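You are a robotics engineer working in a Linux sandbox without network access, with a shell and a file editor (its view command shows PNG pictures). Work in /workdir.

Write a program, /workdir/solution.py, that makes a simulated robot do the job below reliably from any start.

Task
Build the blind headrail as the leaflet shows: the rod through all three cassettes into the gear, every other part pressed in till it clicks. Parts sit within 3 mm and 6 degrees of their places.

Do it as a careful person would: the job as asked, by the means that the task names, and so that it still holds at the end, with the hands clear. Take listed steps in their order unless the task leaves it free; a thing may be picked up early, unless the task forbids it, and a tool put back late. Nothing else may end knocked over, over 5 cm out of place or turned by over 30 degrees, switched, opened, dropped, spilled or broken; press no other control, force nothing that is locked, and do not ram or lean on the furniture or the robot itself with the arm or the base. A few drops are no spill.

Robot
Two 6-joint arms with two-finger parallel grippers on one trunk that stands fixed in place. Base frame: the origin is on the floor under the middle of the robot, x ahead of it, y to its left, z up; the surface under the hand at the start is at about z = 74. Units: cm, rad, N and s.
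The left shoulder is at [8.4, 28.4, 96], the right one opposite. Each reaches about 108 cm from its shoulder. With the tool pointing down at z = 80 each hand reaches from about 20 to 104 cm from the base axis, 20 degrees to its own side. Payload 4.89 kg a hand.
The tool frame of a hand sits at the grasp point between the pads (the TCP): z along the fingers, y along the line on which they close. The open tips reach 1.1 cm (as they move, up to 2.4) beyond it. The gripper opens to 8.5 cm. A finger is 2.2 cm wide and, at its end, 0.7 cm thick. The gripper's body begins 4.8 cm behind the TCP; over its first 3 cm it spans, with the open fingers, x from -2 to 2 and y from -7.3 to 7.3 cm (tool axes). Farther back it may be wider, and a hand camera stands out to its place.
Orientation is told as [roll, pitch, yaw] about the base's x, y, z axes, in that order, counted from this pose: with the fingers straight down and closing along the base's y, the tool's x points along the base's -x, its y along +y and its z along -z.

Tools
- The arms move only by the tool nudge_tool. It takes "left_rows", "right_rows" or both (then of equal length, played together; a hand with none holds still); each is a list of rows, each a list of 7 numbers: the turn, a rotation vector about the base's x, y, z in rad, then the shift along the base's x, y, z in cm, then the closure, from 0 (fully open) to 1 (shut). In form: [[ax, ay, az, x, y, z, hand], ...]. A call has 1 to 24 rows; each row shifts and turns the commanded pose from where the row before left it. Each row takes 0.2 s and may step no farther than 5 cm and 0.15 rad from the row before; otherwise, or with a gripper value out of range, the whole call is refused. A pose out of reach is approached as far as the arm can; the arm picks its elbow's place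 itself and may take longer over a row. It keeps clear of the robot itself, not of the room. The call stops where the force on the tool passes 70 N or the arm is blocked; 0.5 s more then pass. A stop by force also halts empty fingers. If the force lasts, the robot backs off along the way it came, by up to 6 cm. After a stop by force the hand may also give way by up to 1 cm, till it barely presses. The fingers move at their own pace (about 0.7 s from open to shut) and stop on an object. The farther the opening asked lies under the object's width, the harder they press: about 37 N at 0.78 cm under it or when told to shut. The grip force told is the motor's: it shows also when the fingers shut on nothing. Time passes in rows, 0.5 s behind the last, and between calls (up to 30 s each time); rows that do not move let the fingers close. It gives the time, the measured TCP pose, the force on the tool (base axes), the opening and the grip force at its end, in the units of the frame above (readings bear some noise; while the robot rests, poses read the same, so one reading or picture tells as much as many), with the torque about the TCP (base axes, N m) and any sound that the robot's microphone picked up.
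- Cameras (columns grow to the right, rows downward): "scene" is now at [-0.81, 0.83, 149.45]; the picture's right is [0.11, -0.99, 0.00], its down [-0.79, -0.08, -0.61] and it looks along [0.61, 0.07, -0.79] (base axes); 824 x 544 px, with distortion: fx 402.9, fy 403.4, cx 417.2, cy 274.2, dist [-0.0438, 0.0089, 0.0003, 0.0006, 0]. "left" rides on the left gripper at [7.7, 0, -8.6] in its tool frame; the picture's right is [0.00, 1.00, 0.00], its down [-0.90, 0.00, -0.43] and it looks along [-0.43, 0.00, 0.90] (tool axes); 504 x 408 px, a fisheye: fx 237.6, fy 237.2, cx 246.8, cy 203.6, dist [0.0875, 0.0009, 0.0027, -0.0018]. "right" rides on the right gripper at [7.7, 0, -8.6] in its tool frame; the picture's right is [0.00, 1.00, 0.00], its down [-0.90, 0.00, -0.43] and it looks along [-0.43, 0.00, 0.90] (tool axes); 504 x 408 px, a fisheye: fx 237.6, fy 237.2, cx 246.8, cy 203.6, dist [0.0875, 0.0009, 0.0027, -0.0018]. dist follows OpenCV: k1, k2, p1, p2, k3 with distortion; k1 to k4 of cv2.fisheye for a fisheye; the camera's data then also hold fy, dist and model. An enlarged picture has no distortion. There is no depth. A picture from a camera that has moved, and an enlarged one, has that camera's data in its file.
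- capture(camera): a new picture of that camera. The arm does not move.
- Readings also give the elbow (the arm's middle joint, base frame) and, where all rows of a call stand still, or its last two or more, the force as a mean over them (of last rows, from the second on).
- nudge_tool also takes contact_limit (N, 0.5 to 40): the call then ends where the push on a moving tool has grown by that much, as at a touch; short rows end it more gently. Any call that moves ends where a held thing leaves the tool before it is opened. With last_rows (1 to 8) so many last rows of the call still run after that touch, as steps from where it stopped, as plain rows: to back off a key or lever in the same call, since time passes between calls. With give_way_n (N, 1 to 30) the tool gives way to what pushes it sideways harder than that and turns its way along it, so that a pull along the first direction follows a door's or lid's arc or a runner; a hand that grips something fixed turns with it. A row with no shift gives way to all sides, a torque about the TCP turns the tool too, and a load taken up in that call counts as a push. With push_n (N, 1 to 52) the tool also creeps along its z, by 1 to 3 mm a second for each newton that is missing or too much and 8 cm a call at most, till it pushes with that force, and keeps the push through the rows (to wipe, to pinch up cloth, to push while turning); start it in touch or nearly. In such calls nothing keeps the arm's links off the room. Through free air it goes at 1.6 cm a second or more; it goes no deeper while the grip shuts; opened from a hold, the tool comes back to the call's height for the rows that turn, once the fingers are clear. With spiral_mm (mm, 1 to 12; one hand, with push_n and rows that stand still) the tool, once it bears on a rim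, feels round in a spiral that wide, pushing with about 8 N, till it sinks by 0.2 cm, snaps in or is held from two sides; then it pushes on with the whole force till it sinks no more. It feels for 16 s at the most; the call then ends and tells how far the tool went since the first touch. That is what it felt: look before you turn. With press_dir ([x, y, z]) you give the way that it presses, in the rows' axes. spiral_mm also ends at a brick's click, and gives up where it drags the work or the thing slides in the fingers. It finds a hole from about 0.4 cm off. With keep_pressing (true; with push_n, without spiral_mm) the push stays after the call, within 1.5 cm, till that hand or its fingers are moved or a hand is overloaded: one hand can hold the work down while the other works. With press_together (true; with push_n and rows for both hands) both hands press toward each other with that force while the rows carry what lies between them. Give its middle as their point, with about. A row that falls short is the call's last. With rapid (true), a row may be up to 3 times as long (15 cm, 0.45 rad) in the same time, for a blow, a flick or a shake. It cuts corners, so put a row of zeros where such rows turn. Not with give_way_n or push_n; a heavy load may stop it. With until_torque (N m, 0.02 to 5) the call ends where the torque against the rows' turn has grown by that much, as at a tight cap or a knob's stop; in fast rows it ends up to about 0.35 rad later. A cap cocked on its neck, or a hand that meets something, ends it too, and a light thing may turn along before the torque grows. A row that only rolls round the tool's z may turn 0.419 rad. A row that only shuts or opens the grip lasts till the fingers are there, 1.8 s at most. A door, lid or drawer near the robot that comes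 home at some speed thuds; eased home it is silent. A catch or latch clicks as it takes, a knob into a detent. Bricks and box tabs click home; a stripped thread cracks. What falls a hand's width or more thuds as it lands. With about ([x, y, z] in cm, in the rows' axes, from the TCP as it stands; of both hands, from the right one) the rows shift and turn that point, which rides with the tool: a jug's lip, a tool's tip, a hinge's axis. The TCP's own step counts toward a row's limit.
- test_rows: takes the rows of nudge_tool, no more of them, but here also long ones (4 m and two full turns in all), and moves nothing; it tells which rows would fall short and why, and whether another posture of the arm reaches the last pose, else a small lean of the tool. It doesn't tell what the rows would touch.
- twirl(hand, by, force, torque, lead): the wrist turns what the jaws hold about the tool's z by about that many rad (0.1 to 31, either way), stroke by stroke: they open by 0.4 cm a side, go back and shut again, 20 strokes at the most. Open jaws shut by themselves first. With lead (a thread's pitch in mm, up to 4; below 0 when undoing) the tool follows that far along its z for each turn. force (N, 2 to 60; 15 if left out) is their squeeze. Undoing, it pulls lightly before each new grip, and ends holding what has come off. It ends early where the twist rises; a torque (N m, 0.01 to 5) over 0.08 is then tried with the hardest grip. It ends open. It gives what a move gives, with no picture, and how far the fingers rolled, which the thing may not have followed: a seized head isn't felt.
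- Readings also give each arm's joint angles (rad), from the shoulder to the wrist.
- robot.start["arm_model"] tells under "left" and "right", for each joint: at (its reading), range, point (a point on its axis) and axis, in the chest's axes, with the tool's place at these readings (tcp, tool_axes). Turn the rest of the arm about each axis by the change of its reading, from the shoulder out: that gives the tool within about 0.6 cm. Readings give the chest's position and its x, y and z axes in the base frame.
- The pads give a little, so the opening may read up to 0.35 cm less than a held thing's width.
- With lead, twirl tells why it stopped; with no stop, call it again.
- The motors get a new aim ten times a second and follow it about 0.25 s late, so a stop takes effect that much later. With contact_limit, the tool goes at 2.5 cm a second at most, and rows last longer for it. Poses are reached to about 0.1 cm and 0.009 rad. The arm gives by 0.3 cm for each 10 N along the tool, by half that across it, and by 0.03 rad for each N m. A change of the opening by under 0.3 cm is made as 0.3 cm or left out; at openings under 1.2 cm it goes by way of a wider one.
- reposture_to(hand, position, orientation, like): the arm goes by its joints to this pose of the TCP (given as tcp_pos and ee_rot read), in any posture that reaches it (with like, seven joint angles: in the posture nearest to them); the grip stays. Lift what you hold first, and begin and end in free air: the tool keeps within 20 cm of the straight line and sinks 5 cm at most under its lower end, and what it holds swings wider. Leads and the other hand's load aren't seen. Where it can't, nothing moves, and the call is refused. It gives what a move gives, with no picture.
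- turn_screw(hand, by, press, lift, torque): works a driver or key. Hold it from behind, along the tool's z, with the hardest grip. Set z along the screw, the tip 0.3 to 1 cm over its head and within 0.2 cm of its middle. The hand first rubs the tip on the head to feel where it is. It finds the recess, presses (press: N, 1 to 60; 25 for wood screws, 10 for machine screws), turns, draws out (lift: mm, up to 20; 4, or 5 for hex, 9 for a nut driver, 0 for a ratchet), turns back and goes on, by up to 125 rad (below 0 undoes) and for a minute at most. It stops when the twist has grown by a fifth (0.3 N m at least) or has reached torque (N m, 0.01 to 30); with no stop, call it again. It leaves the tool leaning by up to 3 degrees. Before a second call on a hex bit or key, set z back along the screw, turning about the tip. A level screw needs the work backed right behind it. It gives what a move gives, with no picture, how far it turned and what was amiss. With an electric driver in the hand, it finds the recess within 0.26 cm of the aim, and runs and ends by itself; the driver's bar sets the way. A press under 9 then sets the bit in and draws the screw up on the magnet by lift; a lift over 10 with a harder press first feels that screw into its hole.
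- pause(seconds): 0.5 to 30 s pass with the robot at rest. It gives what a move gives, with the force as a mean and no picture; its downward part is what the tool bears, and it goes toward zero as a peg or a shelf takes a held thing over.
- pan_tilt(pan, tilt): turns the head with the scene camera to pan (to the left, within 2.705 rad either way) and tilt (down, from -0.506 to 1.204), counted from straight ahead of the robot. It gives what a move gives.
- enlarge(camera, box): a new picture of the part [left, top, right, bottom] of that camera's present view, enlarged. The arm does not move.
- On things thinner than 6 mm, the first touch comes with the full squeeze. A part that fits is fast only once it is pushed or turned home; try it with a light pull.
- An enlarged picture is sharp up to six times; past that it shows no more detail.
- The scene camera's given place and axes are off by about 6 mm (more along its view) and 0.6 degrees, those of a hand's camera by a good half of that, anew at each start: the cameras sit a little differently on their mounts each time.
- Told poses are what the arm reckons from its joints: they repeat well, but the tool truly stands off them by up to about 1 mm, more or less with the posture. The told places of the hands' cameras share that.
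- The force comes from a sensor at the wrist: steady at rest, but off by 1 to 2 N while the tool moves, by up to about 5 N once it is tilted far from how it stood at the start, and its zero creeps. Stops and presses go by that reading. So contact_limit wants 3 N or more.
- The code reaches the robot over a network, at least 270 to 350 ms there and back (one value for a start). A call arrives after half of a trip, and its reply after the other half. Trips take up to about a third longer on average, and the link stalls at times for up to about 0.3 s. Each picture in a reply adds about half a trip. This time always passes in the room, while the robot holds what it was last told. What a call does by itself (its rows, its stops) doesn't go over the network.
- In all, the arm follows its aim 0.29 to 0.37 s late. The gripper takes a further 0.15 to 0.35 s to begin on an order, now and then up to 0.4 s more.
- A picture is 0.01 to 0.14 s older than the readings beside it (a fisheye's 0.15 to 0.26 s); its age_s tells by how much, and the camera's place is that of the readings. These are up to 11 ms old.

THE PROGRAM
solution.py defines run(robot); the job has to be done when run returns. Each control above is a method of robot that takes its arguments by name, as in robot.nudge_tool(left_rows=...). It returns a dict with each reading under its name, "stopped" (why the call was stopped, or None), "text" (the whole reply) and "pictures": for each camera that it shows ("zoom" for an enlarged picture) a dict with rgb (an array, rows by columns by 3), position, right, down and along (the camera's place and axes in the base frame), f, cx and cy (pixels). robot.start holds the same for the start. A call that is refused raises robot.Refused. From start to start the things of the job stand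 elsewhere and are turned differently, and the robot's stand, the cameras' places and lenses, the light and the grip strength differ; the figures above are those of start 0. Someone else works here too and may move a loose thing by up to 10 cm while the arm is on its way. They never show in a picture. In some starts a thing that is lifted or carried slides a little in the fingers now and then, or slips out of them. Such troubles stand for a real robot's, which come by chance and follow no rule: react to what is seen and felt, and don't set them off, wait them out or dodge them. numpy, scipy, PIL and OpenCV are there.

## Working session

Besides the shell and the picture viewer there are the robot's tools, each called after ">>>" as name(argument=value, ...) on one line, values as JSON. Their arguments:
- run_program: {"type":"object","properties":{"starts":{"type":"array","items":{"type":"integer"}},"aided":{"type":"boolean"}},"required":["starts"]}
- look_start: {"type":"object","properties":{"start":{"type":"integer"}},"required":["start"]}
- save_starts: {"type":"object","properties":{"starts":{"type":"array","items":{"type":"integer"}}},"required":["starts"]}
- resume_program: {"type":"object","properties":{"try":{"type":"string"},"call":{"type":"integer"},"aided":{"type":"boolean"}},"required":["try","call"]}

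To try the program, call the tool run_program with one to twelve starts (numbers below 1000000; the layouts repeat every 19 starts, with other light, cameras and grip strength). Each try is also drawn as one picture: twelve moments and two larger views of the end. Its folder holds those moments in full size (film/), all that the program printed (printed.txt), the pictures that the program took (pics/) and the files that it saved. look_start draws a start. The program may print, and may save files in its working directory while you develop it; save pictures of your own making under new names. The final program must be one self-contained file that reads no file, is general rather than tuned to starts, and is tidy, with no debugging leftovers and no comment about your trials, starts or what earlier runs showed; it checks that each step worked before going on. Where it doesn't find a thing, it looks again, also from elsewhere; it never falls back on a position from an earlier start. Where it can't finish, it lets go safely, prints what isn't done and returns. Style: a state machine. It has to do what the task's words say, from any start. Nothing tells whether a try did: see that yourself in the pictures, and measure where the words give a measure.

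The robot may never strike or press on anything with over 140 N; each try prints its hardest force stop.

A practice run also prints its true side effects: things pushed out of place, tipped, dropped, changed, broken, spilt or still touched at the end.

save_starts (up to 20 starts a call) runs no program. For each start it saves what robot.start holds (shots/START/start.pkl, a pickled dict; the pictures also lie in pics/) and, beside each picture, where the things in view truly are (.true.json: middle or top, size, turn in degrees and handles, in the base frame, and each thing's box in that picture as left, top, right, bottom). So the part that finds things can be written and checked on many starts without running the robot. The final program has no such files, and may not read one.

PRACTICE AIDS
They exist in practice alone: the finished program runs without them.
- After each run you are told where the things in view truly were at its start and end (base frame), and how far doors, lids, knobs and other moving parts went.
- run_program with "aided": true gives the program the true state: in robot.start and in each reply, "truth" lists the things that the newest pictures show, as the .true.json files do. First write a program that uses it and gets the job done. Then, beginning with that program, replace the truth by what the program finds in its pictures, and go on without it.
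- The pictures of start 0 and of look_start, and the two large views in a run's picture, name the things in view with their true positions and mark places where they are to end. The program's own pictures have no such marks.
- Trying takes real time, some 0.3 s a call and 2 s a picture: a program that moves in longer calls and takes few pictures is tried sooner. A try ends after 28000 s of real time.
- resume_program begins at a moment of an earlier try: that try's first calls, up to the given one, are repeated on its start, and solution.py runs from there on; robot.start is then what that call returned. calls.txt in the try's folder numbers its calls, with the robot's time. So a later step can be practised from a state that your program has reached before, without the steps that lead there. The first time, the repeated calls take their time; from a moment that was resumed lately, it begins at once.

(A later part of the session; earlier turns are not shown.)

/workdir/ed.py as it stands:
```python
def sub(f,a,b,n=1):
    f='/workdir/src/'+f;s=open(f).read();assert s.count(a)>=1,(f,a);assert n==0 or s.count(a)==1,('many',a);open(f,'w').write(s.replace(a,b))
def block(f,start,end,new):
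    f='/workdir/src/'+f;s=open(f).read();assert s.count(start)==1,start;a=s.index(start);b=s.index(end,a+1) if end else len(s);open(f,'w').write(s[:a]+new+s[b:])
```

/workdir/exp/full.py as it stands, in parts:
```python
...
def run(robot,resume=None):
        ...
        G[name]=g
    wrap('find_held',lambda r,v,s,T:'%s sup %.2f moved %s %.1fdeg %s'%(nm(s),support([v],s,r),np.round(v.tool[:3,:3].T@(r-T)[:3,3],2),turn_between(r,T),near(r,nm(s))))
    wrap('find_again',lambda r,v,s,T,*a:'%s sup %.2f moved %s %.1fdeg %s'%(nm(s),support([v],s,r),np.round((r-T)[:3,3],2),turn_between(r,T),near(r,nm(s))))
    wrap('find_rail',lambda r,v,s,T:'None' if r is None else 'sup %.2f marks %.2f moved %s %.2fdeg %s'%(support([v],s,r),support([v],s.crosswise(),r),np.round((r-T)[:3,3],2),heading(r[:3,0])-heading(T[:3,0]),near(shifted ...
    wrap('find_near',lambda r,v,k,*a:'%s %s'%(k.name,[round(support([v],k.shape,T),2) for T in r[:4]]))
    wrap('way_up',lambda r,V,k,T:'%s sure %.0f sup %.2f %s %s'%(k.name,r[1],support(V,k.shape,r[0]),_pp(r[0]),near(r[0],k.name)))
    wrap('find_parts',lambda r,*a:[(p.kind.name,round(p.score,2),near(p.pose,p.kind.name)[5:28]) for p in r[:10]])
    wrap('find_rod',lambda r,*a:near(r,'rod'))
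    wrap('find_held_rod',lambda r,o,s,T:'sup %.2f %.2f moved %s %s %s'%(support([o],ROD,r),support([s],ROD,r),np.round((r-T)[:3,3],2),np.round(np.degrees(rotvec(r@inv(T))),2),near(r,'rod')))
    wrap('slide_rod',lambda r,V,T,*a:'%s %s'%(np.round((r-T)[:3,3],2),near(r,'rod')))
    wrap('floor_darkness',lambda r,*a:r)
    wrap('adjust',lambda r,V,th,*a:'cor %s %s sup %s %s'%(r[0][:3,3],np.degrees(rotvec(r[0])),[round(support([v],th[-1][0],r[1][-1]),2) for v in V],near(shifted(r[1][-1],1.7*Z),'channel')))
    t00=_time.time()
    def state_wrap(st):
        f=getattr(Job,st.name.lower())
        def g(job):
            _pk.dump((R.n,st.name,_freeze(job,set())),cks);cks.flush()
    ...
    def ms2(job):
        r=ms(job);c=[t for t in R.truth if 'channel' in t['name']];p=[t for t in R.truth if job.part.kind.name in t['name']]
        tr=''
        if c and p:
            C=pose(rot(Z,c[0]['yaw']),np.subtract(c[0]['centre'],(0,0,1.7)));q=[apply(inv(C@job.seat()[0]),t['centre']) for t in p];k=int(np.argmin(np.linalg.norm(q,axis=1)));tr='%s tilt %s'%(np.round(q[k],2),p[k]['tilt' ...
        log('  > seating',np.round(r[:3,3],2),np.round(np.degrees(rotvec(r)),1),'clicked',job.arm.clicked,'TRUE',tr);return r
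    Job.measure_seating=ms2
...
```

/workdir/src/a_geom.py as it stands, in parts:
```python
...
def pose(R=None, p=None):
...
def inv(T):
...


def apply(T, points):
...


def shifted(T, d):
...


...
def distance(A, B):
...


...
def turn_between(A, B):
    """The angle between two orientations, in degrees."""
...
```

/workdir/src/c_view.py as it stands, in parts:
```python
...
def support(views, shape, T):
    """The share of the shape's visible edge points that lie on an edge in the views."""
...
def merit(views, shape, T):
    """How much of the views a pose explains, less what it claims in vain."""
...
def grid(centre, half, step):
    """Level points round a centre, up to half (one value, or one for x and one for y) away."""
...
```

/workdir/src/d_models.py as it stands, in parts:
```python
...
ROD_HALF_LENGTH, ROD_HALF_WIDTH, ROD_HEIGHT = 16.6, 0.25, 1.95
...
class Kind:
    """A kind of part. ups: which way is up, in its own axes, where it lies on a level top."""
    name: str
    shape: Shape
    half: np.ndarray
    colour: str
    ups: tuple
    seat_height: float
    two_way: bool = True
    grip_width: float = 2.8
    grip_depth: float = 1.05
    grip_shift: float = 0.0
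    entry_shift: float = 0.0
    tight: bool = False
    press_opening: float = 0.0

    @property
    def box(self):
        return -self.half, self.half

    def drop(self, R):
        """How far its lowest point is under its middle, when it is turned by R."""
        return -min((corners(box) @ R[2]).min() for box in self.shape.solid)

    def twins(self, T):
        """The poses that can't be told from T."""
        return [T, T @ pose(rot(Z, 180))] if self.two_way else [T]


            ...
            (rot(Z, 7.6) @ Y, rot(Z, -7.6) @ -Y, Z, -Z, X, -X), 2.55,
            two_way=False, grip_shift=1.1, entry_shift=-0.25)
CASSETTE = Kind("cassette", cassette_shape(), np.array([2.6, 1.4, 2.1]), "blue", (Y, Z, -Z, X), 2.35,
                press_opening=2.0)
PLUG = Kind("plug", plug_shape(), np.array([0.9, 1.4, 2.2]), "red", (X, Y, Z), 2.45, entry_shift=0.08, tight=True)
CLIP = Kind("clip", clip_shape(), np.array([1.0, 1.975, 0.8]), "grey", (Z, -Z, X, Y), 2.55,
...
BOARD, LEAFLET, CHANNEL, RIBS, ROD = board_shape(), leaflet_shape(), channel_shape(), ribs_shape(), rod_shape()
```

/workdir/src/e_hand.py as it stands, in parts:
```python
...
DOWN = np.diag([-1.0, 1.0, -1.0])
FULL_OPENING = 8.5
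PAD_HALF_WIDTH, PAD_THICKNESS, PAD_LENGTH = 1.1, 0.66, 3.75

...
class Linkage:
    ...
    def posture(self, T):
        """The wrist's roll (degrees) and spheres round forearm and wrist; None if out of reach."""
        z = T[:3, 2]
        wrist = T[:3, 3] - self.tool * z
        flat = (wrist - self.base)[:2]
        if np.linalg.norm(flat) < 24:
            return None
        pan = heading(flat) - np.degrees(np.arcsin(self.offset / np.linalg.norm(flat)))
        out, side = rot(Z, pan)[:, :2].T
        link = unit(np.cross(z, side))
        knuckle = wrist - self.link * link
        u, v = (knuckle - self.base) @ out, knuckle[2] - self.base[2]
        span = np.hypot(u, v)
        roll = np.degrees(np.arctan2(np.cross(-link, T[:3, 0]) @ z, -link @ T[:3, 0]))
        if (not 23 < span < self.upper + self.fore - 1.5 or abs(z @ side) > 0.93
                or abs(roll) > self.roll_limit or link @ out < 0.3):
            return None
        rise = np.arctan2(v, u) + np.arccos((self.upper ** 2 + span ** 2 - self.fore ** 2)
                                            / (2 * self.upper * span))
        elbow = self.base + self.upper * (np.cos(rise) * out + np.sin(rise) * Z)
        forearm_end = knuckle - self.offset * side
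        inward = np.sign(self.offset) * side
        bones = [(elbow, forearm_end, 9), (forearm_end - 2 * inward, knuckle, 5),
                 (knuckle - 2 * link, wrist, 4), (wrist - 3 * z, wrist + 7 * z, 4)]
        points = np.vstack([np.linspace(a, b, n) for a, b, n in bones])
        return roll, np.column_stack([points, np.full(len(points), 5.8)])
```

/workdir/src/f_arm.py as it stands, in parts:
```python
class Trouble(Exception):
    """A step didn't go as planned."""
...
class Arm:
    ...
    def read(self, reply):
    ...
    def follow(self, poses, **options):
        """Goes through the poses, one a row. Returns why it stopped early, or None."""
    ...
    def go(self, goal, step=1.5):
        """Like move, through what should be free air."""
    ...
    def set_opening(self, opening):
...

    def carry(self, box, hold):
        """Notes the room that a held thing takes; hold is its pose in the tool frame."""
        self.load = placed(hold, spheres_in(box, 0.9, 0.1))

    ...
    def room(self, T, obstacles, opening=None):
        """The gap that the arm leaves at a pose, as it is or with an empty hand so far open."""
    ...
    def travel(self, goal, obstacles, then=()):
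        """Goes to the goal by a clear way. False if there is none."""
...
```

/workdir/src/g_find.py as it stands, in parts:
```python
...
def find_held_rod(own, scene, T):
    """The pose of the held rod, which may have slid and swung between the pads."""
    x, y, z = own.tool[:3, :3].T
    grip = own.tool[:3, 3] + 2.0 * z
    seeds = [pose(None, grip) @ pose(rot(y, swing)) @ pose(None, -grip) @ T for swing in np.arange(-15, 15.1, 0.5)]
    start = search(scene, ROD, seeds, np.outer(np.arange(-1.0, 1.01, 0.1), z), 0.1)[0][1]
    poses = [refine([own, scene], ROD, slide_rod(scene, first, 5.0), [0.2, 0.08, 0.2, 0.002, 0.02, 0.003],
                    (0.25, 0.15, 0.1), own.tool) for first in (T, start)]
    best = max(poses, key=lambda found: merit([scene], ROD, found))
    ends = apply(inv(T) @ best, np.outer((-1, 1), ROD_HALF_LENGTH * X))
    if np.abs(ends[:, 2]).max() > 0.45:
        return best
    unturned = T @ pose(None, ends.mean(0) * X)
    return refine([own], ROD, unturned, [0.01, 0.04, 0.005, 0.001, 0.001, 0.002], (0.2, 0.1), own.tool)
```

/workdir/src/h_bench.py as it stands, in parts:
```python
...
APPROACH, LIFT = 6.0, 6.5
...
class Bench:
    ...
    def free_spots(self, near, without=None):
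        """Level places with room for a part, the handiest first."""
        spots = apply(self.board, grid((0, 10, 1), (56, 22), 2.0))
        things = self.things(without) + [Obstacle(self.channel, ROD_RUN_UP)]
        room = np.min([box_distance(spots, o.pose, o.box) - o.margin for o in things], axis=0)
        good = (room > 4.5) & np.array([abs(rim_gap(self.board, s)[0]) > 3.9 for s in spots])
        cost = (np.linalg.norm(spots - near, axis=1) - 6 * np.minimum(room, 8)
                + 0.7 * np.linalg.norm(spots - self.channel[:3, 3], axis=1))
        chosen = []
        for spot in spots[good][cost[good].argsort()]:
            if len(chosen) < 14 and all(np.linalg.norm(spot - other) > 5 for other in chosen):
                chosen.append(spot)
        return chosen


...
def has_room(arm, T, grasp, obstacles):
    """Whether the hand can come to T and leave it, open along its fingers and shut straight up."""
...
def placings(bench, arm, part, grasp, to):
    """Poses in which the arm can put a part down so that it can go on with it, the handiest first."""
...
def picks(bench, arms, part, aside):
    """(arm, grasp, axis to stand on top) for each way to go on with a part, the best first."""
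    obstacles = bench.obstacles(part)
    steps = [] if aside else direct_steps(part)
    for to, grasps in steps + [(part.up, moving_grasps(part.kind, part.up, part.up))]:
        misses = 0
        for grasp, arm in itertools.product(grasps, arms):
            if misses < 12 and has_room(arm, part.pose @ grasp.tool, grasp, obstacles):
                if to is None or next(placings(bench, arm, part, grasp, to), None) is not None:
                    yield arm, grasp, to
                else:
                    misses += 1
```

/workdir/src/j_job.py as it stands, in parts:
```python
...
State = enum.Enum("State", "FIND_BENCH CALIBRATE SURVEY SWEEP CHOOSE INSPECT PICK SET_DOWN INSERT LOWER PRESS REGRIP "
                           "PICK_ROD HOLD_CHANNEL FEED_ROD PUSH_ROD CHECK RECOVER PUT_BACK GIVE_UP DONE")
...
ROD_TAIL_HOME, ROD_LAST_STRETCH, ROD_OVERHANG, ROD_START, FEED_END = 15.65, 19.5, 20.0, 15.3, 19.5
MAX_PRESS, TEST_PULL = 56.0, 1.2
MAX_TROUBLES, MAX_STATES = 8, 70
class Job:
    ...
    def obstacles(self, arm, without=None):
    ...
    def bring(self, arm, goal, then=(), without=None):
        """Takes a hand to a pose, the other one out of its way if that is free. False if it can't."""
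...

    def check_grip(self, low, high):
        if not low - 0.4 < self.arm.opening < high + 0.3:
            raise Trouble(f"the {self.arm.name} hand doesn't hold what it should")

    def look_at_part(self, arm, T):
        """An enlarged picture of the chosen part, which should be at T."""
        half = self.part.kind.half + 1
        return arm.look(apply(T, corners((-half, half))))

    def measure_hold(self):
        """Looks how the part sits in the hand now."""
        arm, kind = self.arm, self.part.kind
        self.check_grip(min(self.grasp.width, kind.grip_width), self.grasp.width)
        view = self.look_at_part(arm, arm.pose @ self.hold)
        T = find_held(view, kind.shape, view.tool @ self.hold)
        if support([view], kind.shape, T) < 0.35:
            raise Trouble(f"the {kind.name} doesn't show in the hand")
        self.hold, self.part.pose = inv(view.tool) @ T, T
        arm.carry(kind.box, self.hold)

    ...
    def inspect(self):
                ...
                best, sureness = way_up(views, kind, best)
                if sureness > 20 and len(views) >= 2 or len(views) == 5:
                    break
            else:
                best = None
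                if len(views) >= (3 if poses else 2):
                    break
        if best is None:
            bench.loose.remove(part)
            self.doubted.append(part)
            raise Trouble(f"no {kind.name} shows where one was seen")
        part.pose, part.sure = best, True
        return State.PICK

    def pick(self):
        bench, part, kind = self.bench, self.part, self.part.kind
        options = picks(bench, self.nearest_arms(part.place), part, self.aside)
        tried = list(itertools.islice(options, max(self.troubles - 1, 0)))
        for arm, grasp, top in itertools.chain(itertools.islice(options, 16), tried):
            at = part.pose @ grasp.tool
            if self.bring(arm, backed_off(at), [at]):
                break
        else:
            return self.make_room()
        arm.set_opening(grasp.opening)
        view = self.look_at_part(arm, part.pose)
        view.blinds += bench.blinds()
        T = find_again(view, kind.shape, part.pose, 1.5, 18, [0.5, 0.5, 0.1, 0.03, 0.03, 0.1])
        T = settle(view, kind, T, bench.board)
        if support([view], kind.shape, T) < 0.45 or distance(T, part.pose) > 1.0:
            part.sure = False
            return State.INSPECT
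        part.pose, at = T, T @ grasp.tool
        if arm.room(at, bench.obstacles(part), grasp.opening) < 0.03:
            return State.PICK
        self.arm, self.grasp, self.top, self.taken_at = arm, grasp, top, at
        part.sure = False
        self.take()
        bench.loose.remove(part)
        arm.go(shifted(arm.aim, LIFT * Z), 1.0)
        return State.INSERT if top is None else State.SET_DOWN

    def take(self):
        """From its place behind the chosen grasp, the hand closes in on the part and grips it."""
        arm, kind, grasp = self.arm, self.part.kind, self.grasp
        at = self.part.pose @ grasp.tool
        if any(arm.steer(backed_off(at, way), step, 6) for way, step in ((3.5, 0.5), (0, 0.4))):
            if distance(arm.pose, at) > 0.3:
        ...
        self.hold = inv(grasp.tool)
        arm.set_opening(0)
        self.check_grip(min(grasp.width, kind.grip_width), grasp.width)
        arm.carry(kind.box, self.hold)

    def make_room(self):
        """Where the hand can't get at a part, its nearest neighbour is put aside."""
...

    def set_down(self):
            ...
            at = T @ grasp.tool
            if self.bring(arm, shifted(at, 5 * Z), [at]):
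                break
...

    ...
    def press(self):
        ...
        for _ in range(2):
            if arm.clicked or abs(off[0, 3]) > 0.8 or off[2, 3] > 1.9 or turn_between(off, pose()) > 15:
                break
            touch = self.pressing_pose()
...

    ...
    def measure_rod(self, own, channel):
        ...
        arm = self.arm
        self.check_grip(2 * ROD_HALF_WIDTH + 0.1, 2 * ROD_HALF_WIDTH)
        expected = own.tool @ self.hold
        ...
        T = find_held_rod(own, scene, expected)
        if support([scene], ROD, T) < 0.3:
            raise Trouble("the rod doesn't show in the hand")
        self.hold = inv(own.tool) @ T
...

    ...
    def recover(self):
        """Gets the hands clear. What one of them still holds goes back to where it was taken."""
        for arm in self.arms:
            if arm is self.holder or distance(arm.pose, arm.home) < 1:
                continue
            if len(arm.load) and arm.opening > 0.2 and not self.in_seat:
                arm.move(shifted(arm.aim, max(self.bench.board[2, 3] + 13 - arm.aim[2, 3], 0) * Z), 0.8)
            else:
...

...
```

View /tmp/a.png

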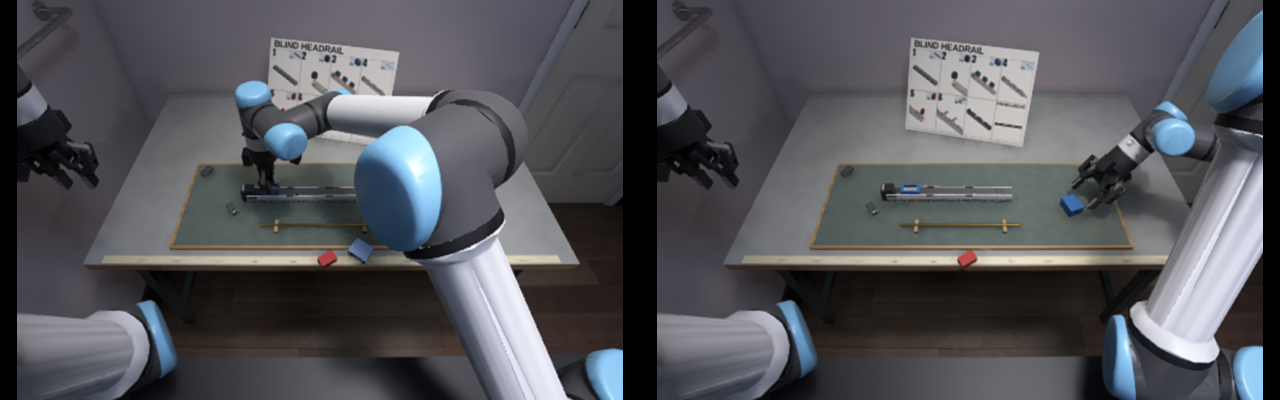

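```bash
cd /workdir && for r in runs/02[01]_*; do awk '/^== PRESS/{k=$9} /> seating/{print k,$0}' $r/out.txt; done | sed 's/  > seating//' | sort -s -k1,1 | grep -v 'clicked True' | cut -c1-120
```

```text
cassette  [-0.01  0.02  0.06] [-0.1  0.  -0.1] clicked False TRUE [0.   0.   0.15] tilt 0
cassette  [-0.02  0.01  0.04] [-0.2  0.2 -0.1] clicked False TRUE [0.   0.   0.15] tilt 0
cassette  [-0.06  0.01  0.03] [ 0.1 -0.1 -0.3] clicked False TRUE [0.   0.   0.15] tilt 0
cassette  [ 0.01 -0.    0.07] [-0.1  0.1 -0.1] clicked False TRUE [-0.    0.    0.15] tilt 0
cassette  [-0.02  0.01  0.04] [-0.   0.  -0.1] clicked False TRUE [0.   0.   0.15] tilt 0
cassette  [0.01 0.01 0.03] [ 0.1  0.1 -0.3] clicked False TRUE [0.   0.   0.15] tilt 0
cassette  [0.62 0.05 0.23] [-0.   0.3  0.1] clicked False TRUE [0.   0.1  0.15] tilt 0
cassette  [-0.02  0.01  0.05] [-0.1 -0.  -0.2] clicked False TRUE [-0.1   0.    0.15] tilt 0
cassette  [-0.04  0.03  0.05] [ 0.1 -0.  -0.1] clicked False TRUE [-0.1   0.    0.15] tilt 0
cassette  [-0.01  0.    0.06] [-0.1  0.  -0.1] clicked False TRUE [0.   0.1  0.15] tilt 0
cassette  [-0.03  0.04  0.05] [-0.2  0.1 -0. ] clicked False TRUE [0.   0.   0.15] tilt 0
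cassette  [-0.04  0.03  0.04] [ 0.1  0.  -0.1] clicked False TRUE [0.   0.   0.15] tilt 0
cassette  [-0.03  0.02  0.08] [ 0. -0.  0.] clicked False TRUE [-0.    0.    0.15] tilt 0
cassette  [-0.03  0.01  0.06] [-0.1 -0.  -0.1] clicked False TRUE [-0.1   0.    0.15] tilt 0
cassette  [ 0.02 -0.01  0.07] [ 0.1 -0.2 -0. ] clicked False TRUE [0.   0.   0.15] tilt 0
cassette  [0.01 0.05 0.05] [-0.1  0.1  0. ] clicked False TRUE [0.1  0.   0.15] tilt 0
cassette  [ 0.01 -0.01  0.06] [-0.   0.1  0. ] clicked False TRUE [ 0.1  -0.1   0.15] tilt 0
cassette  [ 0.02 -0.01  0.05] [-0.1 -0.   0.1] clicked False TRUE [0.   0.   0.15] tilt 0
cassette  [-0.01  0.02  0.05] [-0.1  0.2  0. ] clicked False TRUE [0.   0.   0.15] tilt 0
cassette  [-0.03  0.02  0.04] [-0.1  0.1  0.1] clicked False TRUE [0.   0.   0.15] tilt 0
cassette  [-0.01  0.01  0.02] [-0.1  0.1  0.3] clicked False TRUE [0.   0.   0.15] tilt 0
cassette  [-0.    0.01  0.2 ] [-0.   0.3  0.1] clicked False TRUE [-0.1   0.    0.15] tilt 0
cassette  [-0.03  0.02  0.07] [-0.   0.1 -0. ] clicked False TRUE [-0.1   0.1   0.15] tilt 0
cassette  [-0.03  0.    0.01] [ 0.   0.2 -0.1] clicked False TRUE [0.1  0.   0.15] tilt 0
cassette  [-0.    0.01  0.06] [-0.1  0.1 -0.1] clicked False TRUE [-0.    0.    0.15] tilt 0
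cassette  [-0.02 -0.01  0.05] [-0.   0.  -0.1] clicked False TRUE [0.   0.   0.15] tilt 0
cassette  [-0.02 -0.02  0.07] [-0.  -0.  -0.1] clicked False TRUE [-0.1   0.    0.15] tilt 0
cassette  [0.01 0.02 0.04] [ 0.   0.1 -0. ] clicked False TRUE [0.   0.1  0.15] tilt 0
cassette  [0.01 0.01 0.04] [ 0.1  0.  -0.3] clicked False TRUE [0.   0.   0.15] tilt 0
clip  [-0.01  0.01  0.03] [-0.   0.2 -0. ] clicked False TRUE [0.1  0.   0.15] tilt 0
clip  [0.04 0.02 0.04] [ 0.1  0.1 -0.2] clicked False TRUE [-0.1   0.    0.15] tilt 0
clip  [-0.02  0.01  0.03] [0.1 0.2 0.1] clicked False TRUE [0.   0.1  0.15] tilt 0
clip  [ 0.04 -0.    0.03] [ 0.   0.1 -0. ] clicked False TRUE [0.   0.   0.15] tilt 0
clip  [-0.   -0.    0.03] [-0.   0.3 -0. ] clicked False TRUE [-0.    0.    0.15] tilt 0
clip  [0.05 0.02 0.04] [ 0.   0.1 -0.1] clicked False TRUE [-0.    0.1   0.15] tilt 0
clip  [-0.07  0.01  0.05] [-0.   0.1 -0.1] clicked False TRUE [ 0.   -0.1   0.15] tilt 0
clip  [0.04 0.01 0.03] [-0.   0.1  0.1] clicked False TRUE [-0.    0.1   0.15] tilt 0
clip  [-0.06 -0.01  0.05] [0.  0.1 0. ] clicked False TRUE [-0.1   0.    0.15] tilt 0
clip  [0.03 0.01 0.03] [-0.1  0.1  0.1] clicked False TRUE [0.   0.   0.15] tilt 0
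clip  [-0.05  0.03  0.04] [-0.1  0.  -0.2] clicked False TRUE [0.   0.   0.15] tilt 0
clip  [-0.53 -0.01  0.11] [-0.   6.1  0. ] clicked False TRUE [-0.5   0.    0.15] tilt 6
clip  [-0.54 -0.02  0.1 ] [ 0.   5.8 -0. ] clicked False TRUE [-0.6  -0.01  0.15] tilt 6
clip  [-0.54 -0.02  0.06] [-0.   7.1 -0. ] clicked False TRUE [-0.5  -0.11  0.15] tilt 6
clip  [-0.69 -0.01  0.13] [ 0.1  6.2 -0.2] clicked False TRUE [-0.7  -0.03  0.15] tilt 7
clip  [-0.69 -0.02  0.1 ] [ 0.1  6.9 -0.1] clicked False TRUE [-0.7  -0.03  0.15] tilt 7
clip  [-0.62 -0.01  0.1 ] [ 0.   6.3 -0.1] clicked False TRUE [-0.69 -0.13  0.15] tilt 7
clip  [ 1.09  0.01 -0.02] [ 0.1 -7.8 -0.1] clicked False TRUE [1.01 0.05 0.25] tilt 8
clip  [0.05 0.03 0.07] [ 0.1  0.2 -0.2] clicked False TRUE [ 0.11 -0.    0.15] tilt 0
clip  [-0.07  0.01  0.05] [-0.   0.  -0.1] clicked False TRUE [-0.1   0.    0.15] tilt 0
clip  [0.05 0.01 0.04] [ 0.   0.1 -0.1] clicked False TRUE [0.   0.1  0.15] tilt 0
gear  [-0.24 -0.03 -0.09] [ 0.2 -5.9  0.2] clicked False TRUE [-0.25 -0.1   0.15] tilt 6
gear  [-0.2   0.02  0.01] [-0.  -6.3 -0.1] clicked False TRUE [-0.15  0.    0.05] tilt 6
gear  [-0.23  0.01 -0.03] [-0.2 -5.9 -0.1] clicked False TRUE [-0.25  0.    0.15] tilt 6
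gear  [-0.25 -0.   -0.08] [-0.1 -5.9 -0. ] clicked False TRUE [-0.15  0.    0.15] tilt 6
gear  [-0.24 -0.01 -0.04] [-0. -6. -0.] clicked False TRUE [-0.25 -0.1   0.15] tilt 6
gear  [-0.23 -0.02 -0.02] [ 0. -6. -0.] clicked False TRUE [-0.15 -0.1   0.15] tilt 6
gear  [-0.21 -0.02  0.03] [ 0.1 -5.8  0. ] clicked False TRUE [-0.25 -0.1   0.15] tilt 6
gear  [-0.24  0.02 -0.03] [-0.1 -6.  -0. ] clicked False TRUE [-0.25  0.    0.05] tilt 6
gear  [-0.22  0.   -0.04] [-0.1 -6.2 -0. ] clicked False TRUE [-0.25  0.    0.05] tilt 6
gear  [-0.26 -0.03 -0.08] [ 0.2 -6.6  0.2] clicked False TRUE [-0.25 -0.1   0.05] tilt 6
```

```bash
cd /workdir && python3 - <<'E'
exec(open('ed.py').read())
# planner
sub('h_bench.py','''        misses = 0
        for grasp, arm in itertools.product(grasps, arms):
            if misses < 12 and has_room(arm, part.pose @ grasp.tool, grasp, obstacles):
                if to is None or next(placings(bench, arm, part, grasp, to), None) is not None:
                    yield arm, grasp, to
                else:
                    misses += 1
''','''        roomy = ((arm, grasp) for grasp, arm in itertools.product(grasps, arms)
                 if has_room(arm, part.pose @ grasp.tool, grasp, obstacles))
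        useful = ((arm, grasp, to) for arm, grasp in itertools.islice(roomy, 16)
                  if to is None or next(placings(bench, arm, part, grasp, to), None) is not None)
        yield from itertools.islice(useful, 6)
''')
sub('h_bench.py','grid((0, 10, 1), (56, 22), 2.0)','grid((0, 12, 1), (56, 20), 2.0)')
sub('j_job.py','itertools.chain(itertools.islice(options, 16), tried)','itertools.chain(options, tried)')
sub('e_hand.py','''        if np.linalg.norm(flat) < 24:
''','''        if np.linalg.norm(flat) < 24 or np.linalg.norm((wrist - self.base * (1, -1, 1))[:2]) < 32:
''')
# grip
sub('f_arm.py','''    def carry(self, box, hold):''','''    def grip(self, width):
        """Squeezes a thing of this width with full force; the fingers go no farther if it slips."""
        self.set_opening(max(width - SQUEEZE, 0))

    @property
    def grips(self):
        """Whether something keeps the fingers apart."""
        return self.opening > self.asked_opening + 0.25

    def carry(self, box, hold):''')
sub('e_hand.py','FULL_OPENING = 8.5\n','FULL_OPENING, SQUEEZE = 8.5, 0.85\n')
block('j_job.py','    def check_grip(','    def look_at_part','''    def check_grip(self):
        if not self.arm.grips or self.arm.opening > self.grasp.width + 0.3:
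            raise Trouble(f"the {self.arm.name} hand doesn't hold what it should")

''')
sub('j_job.py','self.check_grip(min(self.grasp.width, kind.grip_width), self.grasp.width)','self.check_grip()')
sub('j_job.py','''        arm.set_opening(0)
        self.check_grip(min(grasp.width, kind.grip_width), grasp.width)
''','''        arm.grip(kind.grip_width if abs(grasp.tool[1, 1]) > 0.5 else grasp.width)
        self.check_grip()
''')
sub('j_job.py','''        arm.set_opening(0)
        self.check_grip(2 * ROD_HALF_WIDTH + 0.1, 2 * ROD_HALF_WIDTH)
''','''        arm.grip(grasp.width)
        self.check_grip()
''')
sub('j_job.py','self.check_grip(2 * ROD_HALF_WIDTH + 0.1, 2 * ROD_HALF_WIDTH)','self.check_grip()',0)
sub('j_job.py','''        arm.set_opening(0)
        if abs(arm.opening - grasp.width) > 0.4:''','''        arm.grip(grasp.width)
        if abs(arm.opening - grasp.width) > 0.4:''')
sub('j_job.py','if len(arm.load) and arm.opening > 0.2 and not self.in_seat:','if len(arm.load) and arm.grips and not self.in_seat:')
sub('j_job.py','''        for arm in self.arms:
            if arm is self.holder or distance(arm.pose, arm.home) < 1:
                continue
''','''        for arm in self.arms:
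            if arm is self.holder or distance(arm.pose, arm.home) < 1:
                continue
            arm.follow([arm.aim] * 3)
''')
# lift off
sub('j_job.py','''        bench.loose.remove(part)
        arm.go(shifted(arm.aim, LIFT * Z), 1.0)
        return State.INSERT''','''        bench.loose.remove(part)
        self.lift_off()
        return State.INSERT''')
sub('j_job.py','''    def make_room(self):''','''    def clear_above(self, T):
        """The pose raised no higher than the hand and its load need to be clear."""
        raised = [shifted(T, up * Z) for up in (3.0, 4.5, LIFT)]
        return next((T for T in raised if self.arm.room(T, self.obstacles(self.arm)) > 1.6), raised[-1])

    def lift_off(self):
        """Lifts the held part and, before it is turned, takes it away from the table's edge."""
        arm, board, taken = self.arm, self.bench.board, self.arm.aim
        arm.go(self.clear_above(taken), 1.0)
        inward = SAFE_FROM_EDGE - apply(inv(board), self.part.place)[1]
        goal = self.clear_above(shifted(taken, inward * board[:3, 1]))
        if inward > 1 and arm.room(goal, self.obstacles(arm)) > 1.0:
            arm.travel(goal, self.obstacles(arm))

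    def make_room(self):''')
sub('j_job.py','MAX_PRESS, TEST_PULL = 56.0, 1.2','MAX_PRESS, TEST_PULL, SAFE_FROM_EDGE = 56.0, 1.2, -4.5')
sub('j_job.py','if self.bring(arm, shifted(at, 5 * Z), [at]):','if self.bring(arm, self.clear_above(at), [at]):')
# rod support
sub('g_find.py','''    best = max(poses, key=lambda found: merit([scene], ROD, found))
''','''    best = max(poses, key=lambda found: merit([scene], ROD, found))
    if support([scene], ROD, best) < 0.3:
        return None
''')
sub('g_find.py','''which may have slid and swung between the pads."""
    x, y, z = own''','''which may have slid and swung between the pads; None if it is gone."""
    x, y, z = own''')
sub('j_job.py','''        if support([scene], ROD, T) < 0.3:
''','''        if T is None:
''')
# press only what sits about right
sub('d_models.py','''    tight: bool = False
''','''    tight: bool = False
    max_lean: float = 4.0
''')
sub('d_models.py','two_way=False, grip_shift=1.1, entry_shift=-0.25)','two_way=False, grip_shift=1.1, entry_shift=-0.25, max_lean=15.0)')
sub('d_models.py','2.45, entry_shift=0.08, tight=True)','2.45,\n            entry_shift=0.08, tight=True, max_lean=15.0)')
sub('j_job.py','''            if arm.clicked or abs(off[0, 3]) > 0.8 or off[2, 3] > 1.9 or turn_between(off, pose()) > 15:
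''','''            askew = turn_between(off, pose()) > kind.max_lean or abs(off[0, 3]) > 0.3 + 0.035 * kind.max_lean
            if arm.clicked or askew or off[2, 3] > 1.9:
''')
E
sed -i "s/wrap('find_held_rod',lambda r,o,s,T:'sup/wrap('find_held_rod',lambda r,o,s,T:'None' if r is None else 'sup/" exp/full.py
cat /tmp/t4.py | head -40; ./build.sh dev None "lambda job,st: job.troubles>3"
```

```text
exec(open('/workdir/dev.py').read())
import time,sys
s=pickle.load(open('/workdir/runs/011_start1/calls.pkl','rb'))
class R: start=s
arms=[Arm(R,'left'),Arm(R,'right')]
L={**pickle.load(open('/tmp/layoutsa.pkl','rb')),**pickle.load(open('/tmp/layoutsb.pkl','rb'))}
K={k.name:k for k in KINDS}
for n,l in L.items():
    b=Bench();b.board,b.channel,b.leaflet,b.rod=l['B'],l['C'],l['Lf'],l['R']
    b.loose=[Part(K[k],T,1) for k,T in l['parts']]
    t0=time.time();out=[]
    for p0 in b.loose:
        T0=p0.pose
        for flip in ((0,1) if p0.kind is not CLIP else (0,)):
            p0.pose=T0@pose(rot(X,180*flip))
            A=sorted(arms,key=lambda a:abs(a.linkage.base[1]-p0.place[1]))
            r=next(picks(b,A,p0,False),None)
            if r is None: out.append(p0.kind.name[:2]+':NONE');continue
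            a,g,to=r
            G=p0.pose@g.tool
            tag='M' if to is None else 'SHIFT' if to@p0.up>.5 else 't'
            out.append('%s:%s%s%d%s'%(p0.kind.name[:2],tag,a.name[0].upper() if a is not A[0] else '',angle(G[:3,2],-Z),'' if g.opening-g.width>1.7 else '/%.1f'%((g.opening-g.width)/2)))
        p0.pose=T0
    print(n,'%.1fs'%(time.time()-t0),' '.join(out))
```

```bash
cd /workdir && for r in runs/021_*; do awk '/^== FEED_ROD/{f=1} f&&/ w /{print $0; exit}' $r/out.txt | grep -o 'w [0-9.]*'; done | tr '\n' ' '; python3 /tmp/t4.py
```

```text
w 0.49 w 0.48 w 0.49 w 0.48 w 0.48 w 0.47 0 2.1s cl:M13 ge:t39 ge:tR31 pl:t54 pl:t14 ca:t37 ca:t31 ca:SHIFT1 ca:t37 ca:t30 ca:t38 cl:M3
1 2.3s ca:t37 ca:t38 pl:t37 pl:SHIFT0 ge:t38 ge:SHIFT7 cl:M13 ca:SHIFT0 ca:t37 cl:NONE ca:t38 ca:t37
2 2.3s ca:t37 ca:t38 pl:SHIFT1 pl:SHIFT1 ca:t37 ca:t38 cl:M0 ge:t38 ge:SHIFT7 cl:MR0 ca:t30 ca:SHIFT13
3 3.0s pl:SHIFT1 pl:SHIFT1 ca:t37 ca:t38 ge:t38 ge:t38 cl:M0 cl:M0 ca:SHIFT0 ca:t30 ca:t38 ca:t37
4 1.8s pl:tL30 pl:t38 ca:t37 ca:t31 ca:t31 ca:tR37 cl:M0 ca:t37 ca:t38 cl:M1 ge:t38 ge:SHIFT7
5 6.2s cl:NONE ca:SHIFT0 ca:t31 ca:t37 ca:t38 ca:SHIFT12 ca:t26 cl:M0 pl:SHIFTL10 pl:tL27 ge:t39 ge:tR32
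6 1.1s pl:t37 pl:t38 cl:M7 ca:t38 ca:tR37 ca:t42 ca:t34 ge:t38 ge:t38 cl:M0 ca:t38 ca:t37
7 1.8s ca:t49 ca:t28 ca:t37 ca:t38 ca:t38 ca:t37 pl:t31/0.5 pl:t37 cl:M0 cl:M3 ge:t29 ge:SHIFT13
8 1.9s pl:t38 pl:t37 cl:M0 ca:SHIFT0 ca:t37 cl:M3 ca:t32 ca:t37 ca:t30 ca:tL38 ge:SHIFT7 ge:t37
9 1.5s ge:t38 ge:t31 ca:t37 ca:t38 ca:t38 ca:t37 ca:t24 ca:t51 pl:t31 pl:t30 cl:M18 cl:MR0
10 1.6s ca:t37 ca:t38 pl:t38 pl:t37 cl:M0/0.5 cl:M7 ca:t23 ca:t52 ca:t31 ca:t37 ge:t38 ge:t38
11 1.8s cl:M14 ca:t51 ca:t24 ca:t37 ca:t38 ca:t38 ca:t37 cl:M0 ge:t26 ge:SHIFT14 pl:t44 pl:SHIFT7
12 2.1s cl:M0 ca:SHIFT8 ca:t35 ca:t30 ca:t46 ge:t52 ge:tR45 cl:M14 ca:t38 ca:SHIFT0 pl:t29 pl:t38
13 2.8s ca:t37 ca:SHIFTL19 pl:SHIFT0 pl:SHIFT0 ca:t37 ca:SHIFT19 ca:t37 ca:t38 cl:M0 cl:NONE ge:t38 ge:t31
14 3.0s pl:t31 pl:tL45 ca:SHIFT0 ca:SHIFT0 ge:t38 ge:t31/0.3 ca:t38 ca:t37 ca:t31 ca:t30 cl:M0 cl:M0
15 6.0s pl:t37 pl:t38 ca:t37 ca:t38 cl:NONE ca:t37 ca:t38 ca:t31 ca:SHIFT9 ge:t32 ge:SHIFT8 cl:M10
16 1.9s pl:t38 pl:t37 ca:tL38 ca:t37 ca:SHIFT15 ca:t23 cl:M4 ca:t38 ca:SHIFT0 cl:SHIFT0 ge:t45 ge:SHIFT6
17 3.6s ca:t32 ca:t29 ca:t37 ca:SHIFT0 pl:SHIFT0 pl:SHIFT0 cl:M0/0.3 ge:t38 ge:SHIFT7 ca:tL30 ca:t38 cl:M15
18 1.5s ca:t37 ca:t38 pl:t30 pl:t31 cl:M2 ca:t37 ca:tL38 ge:t37 ge:t39 cl:M0 ca:SHIFT0 ca:tL38
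```

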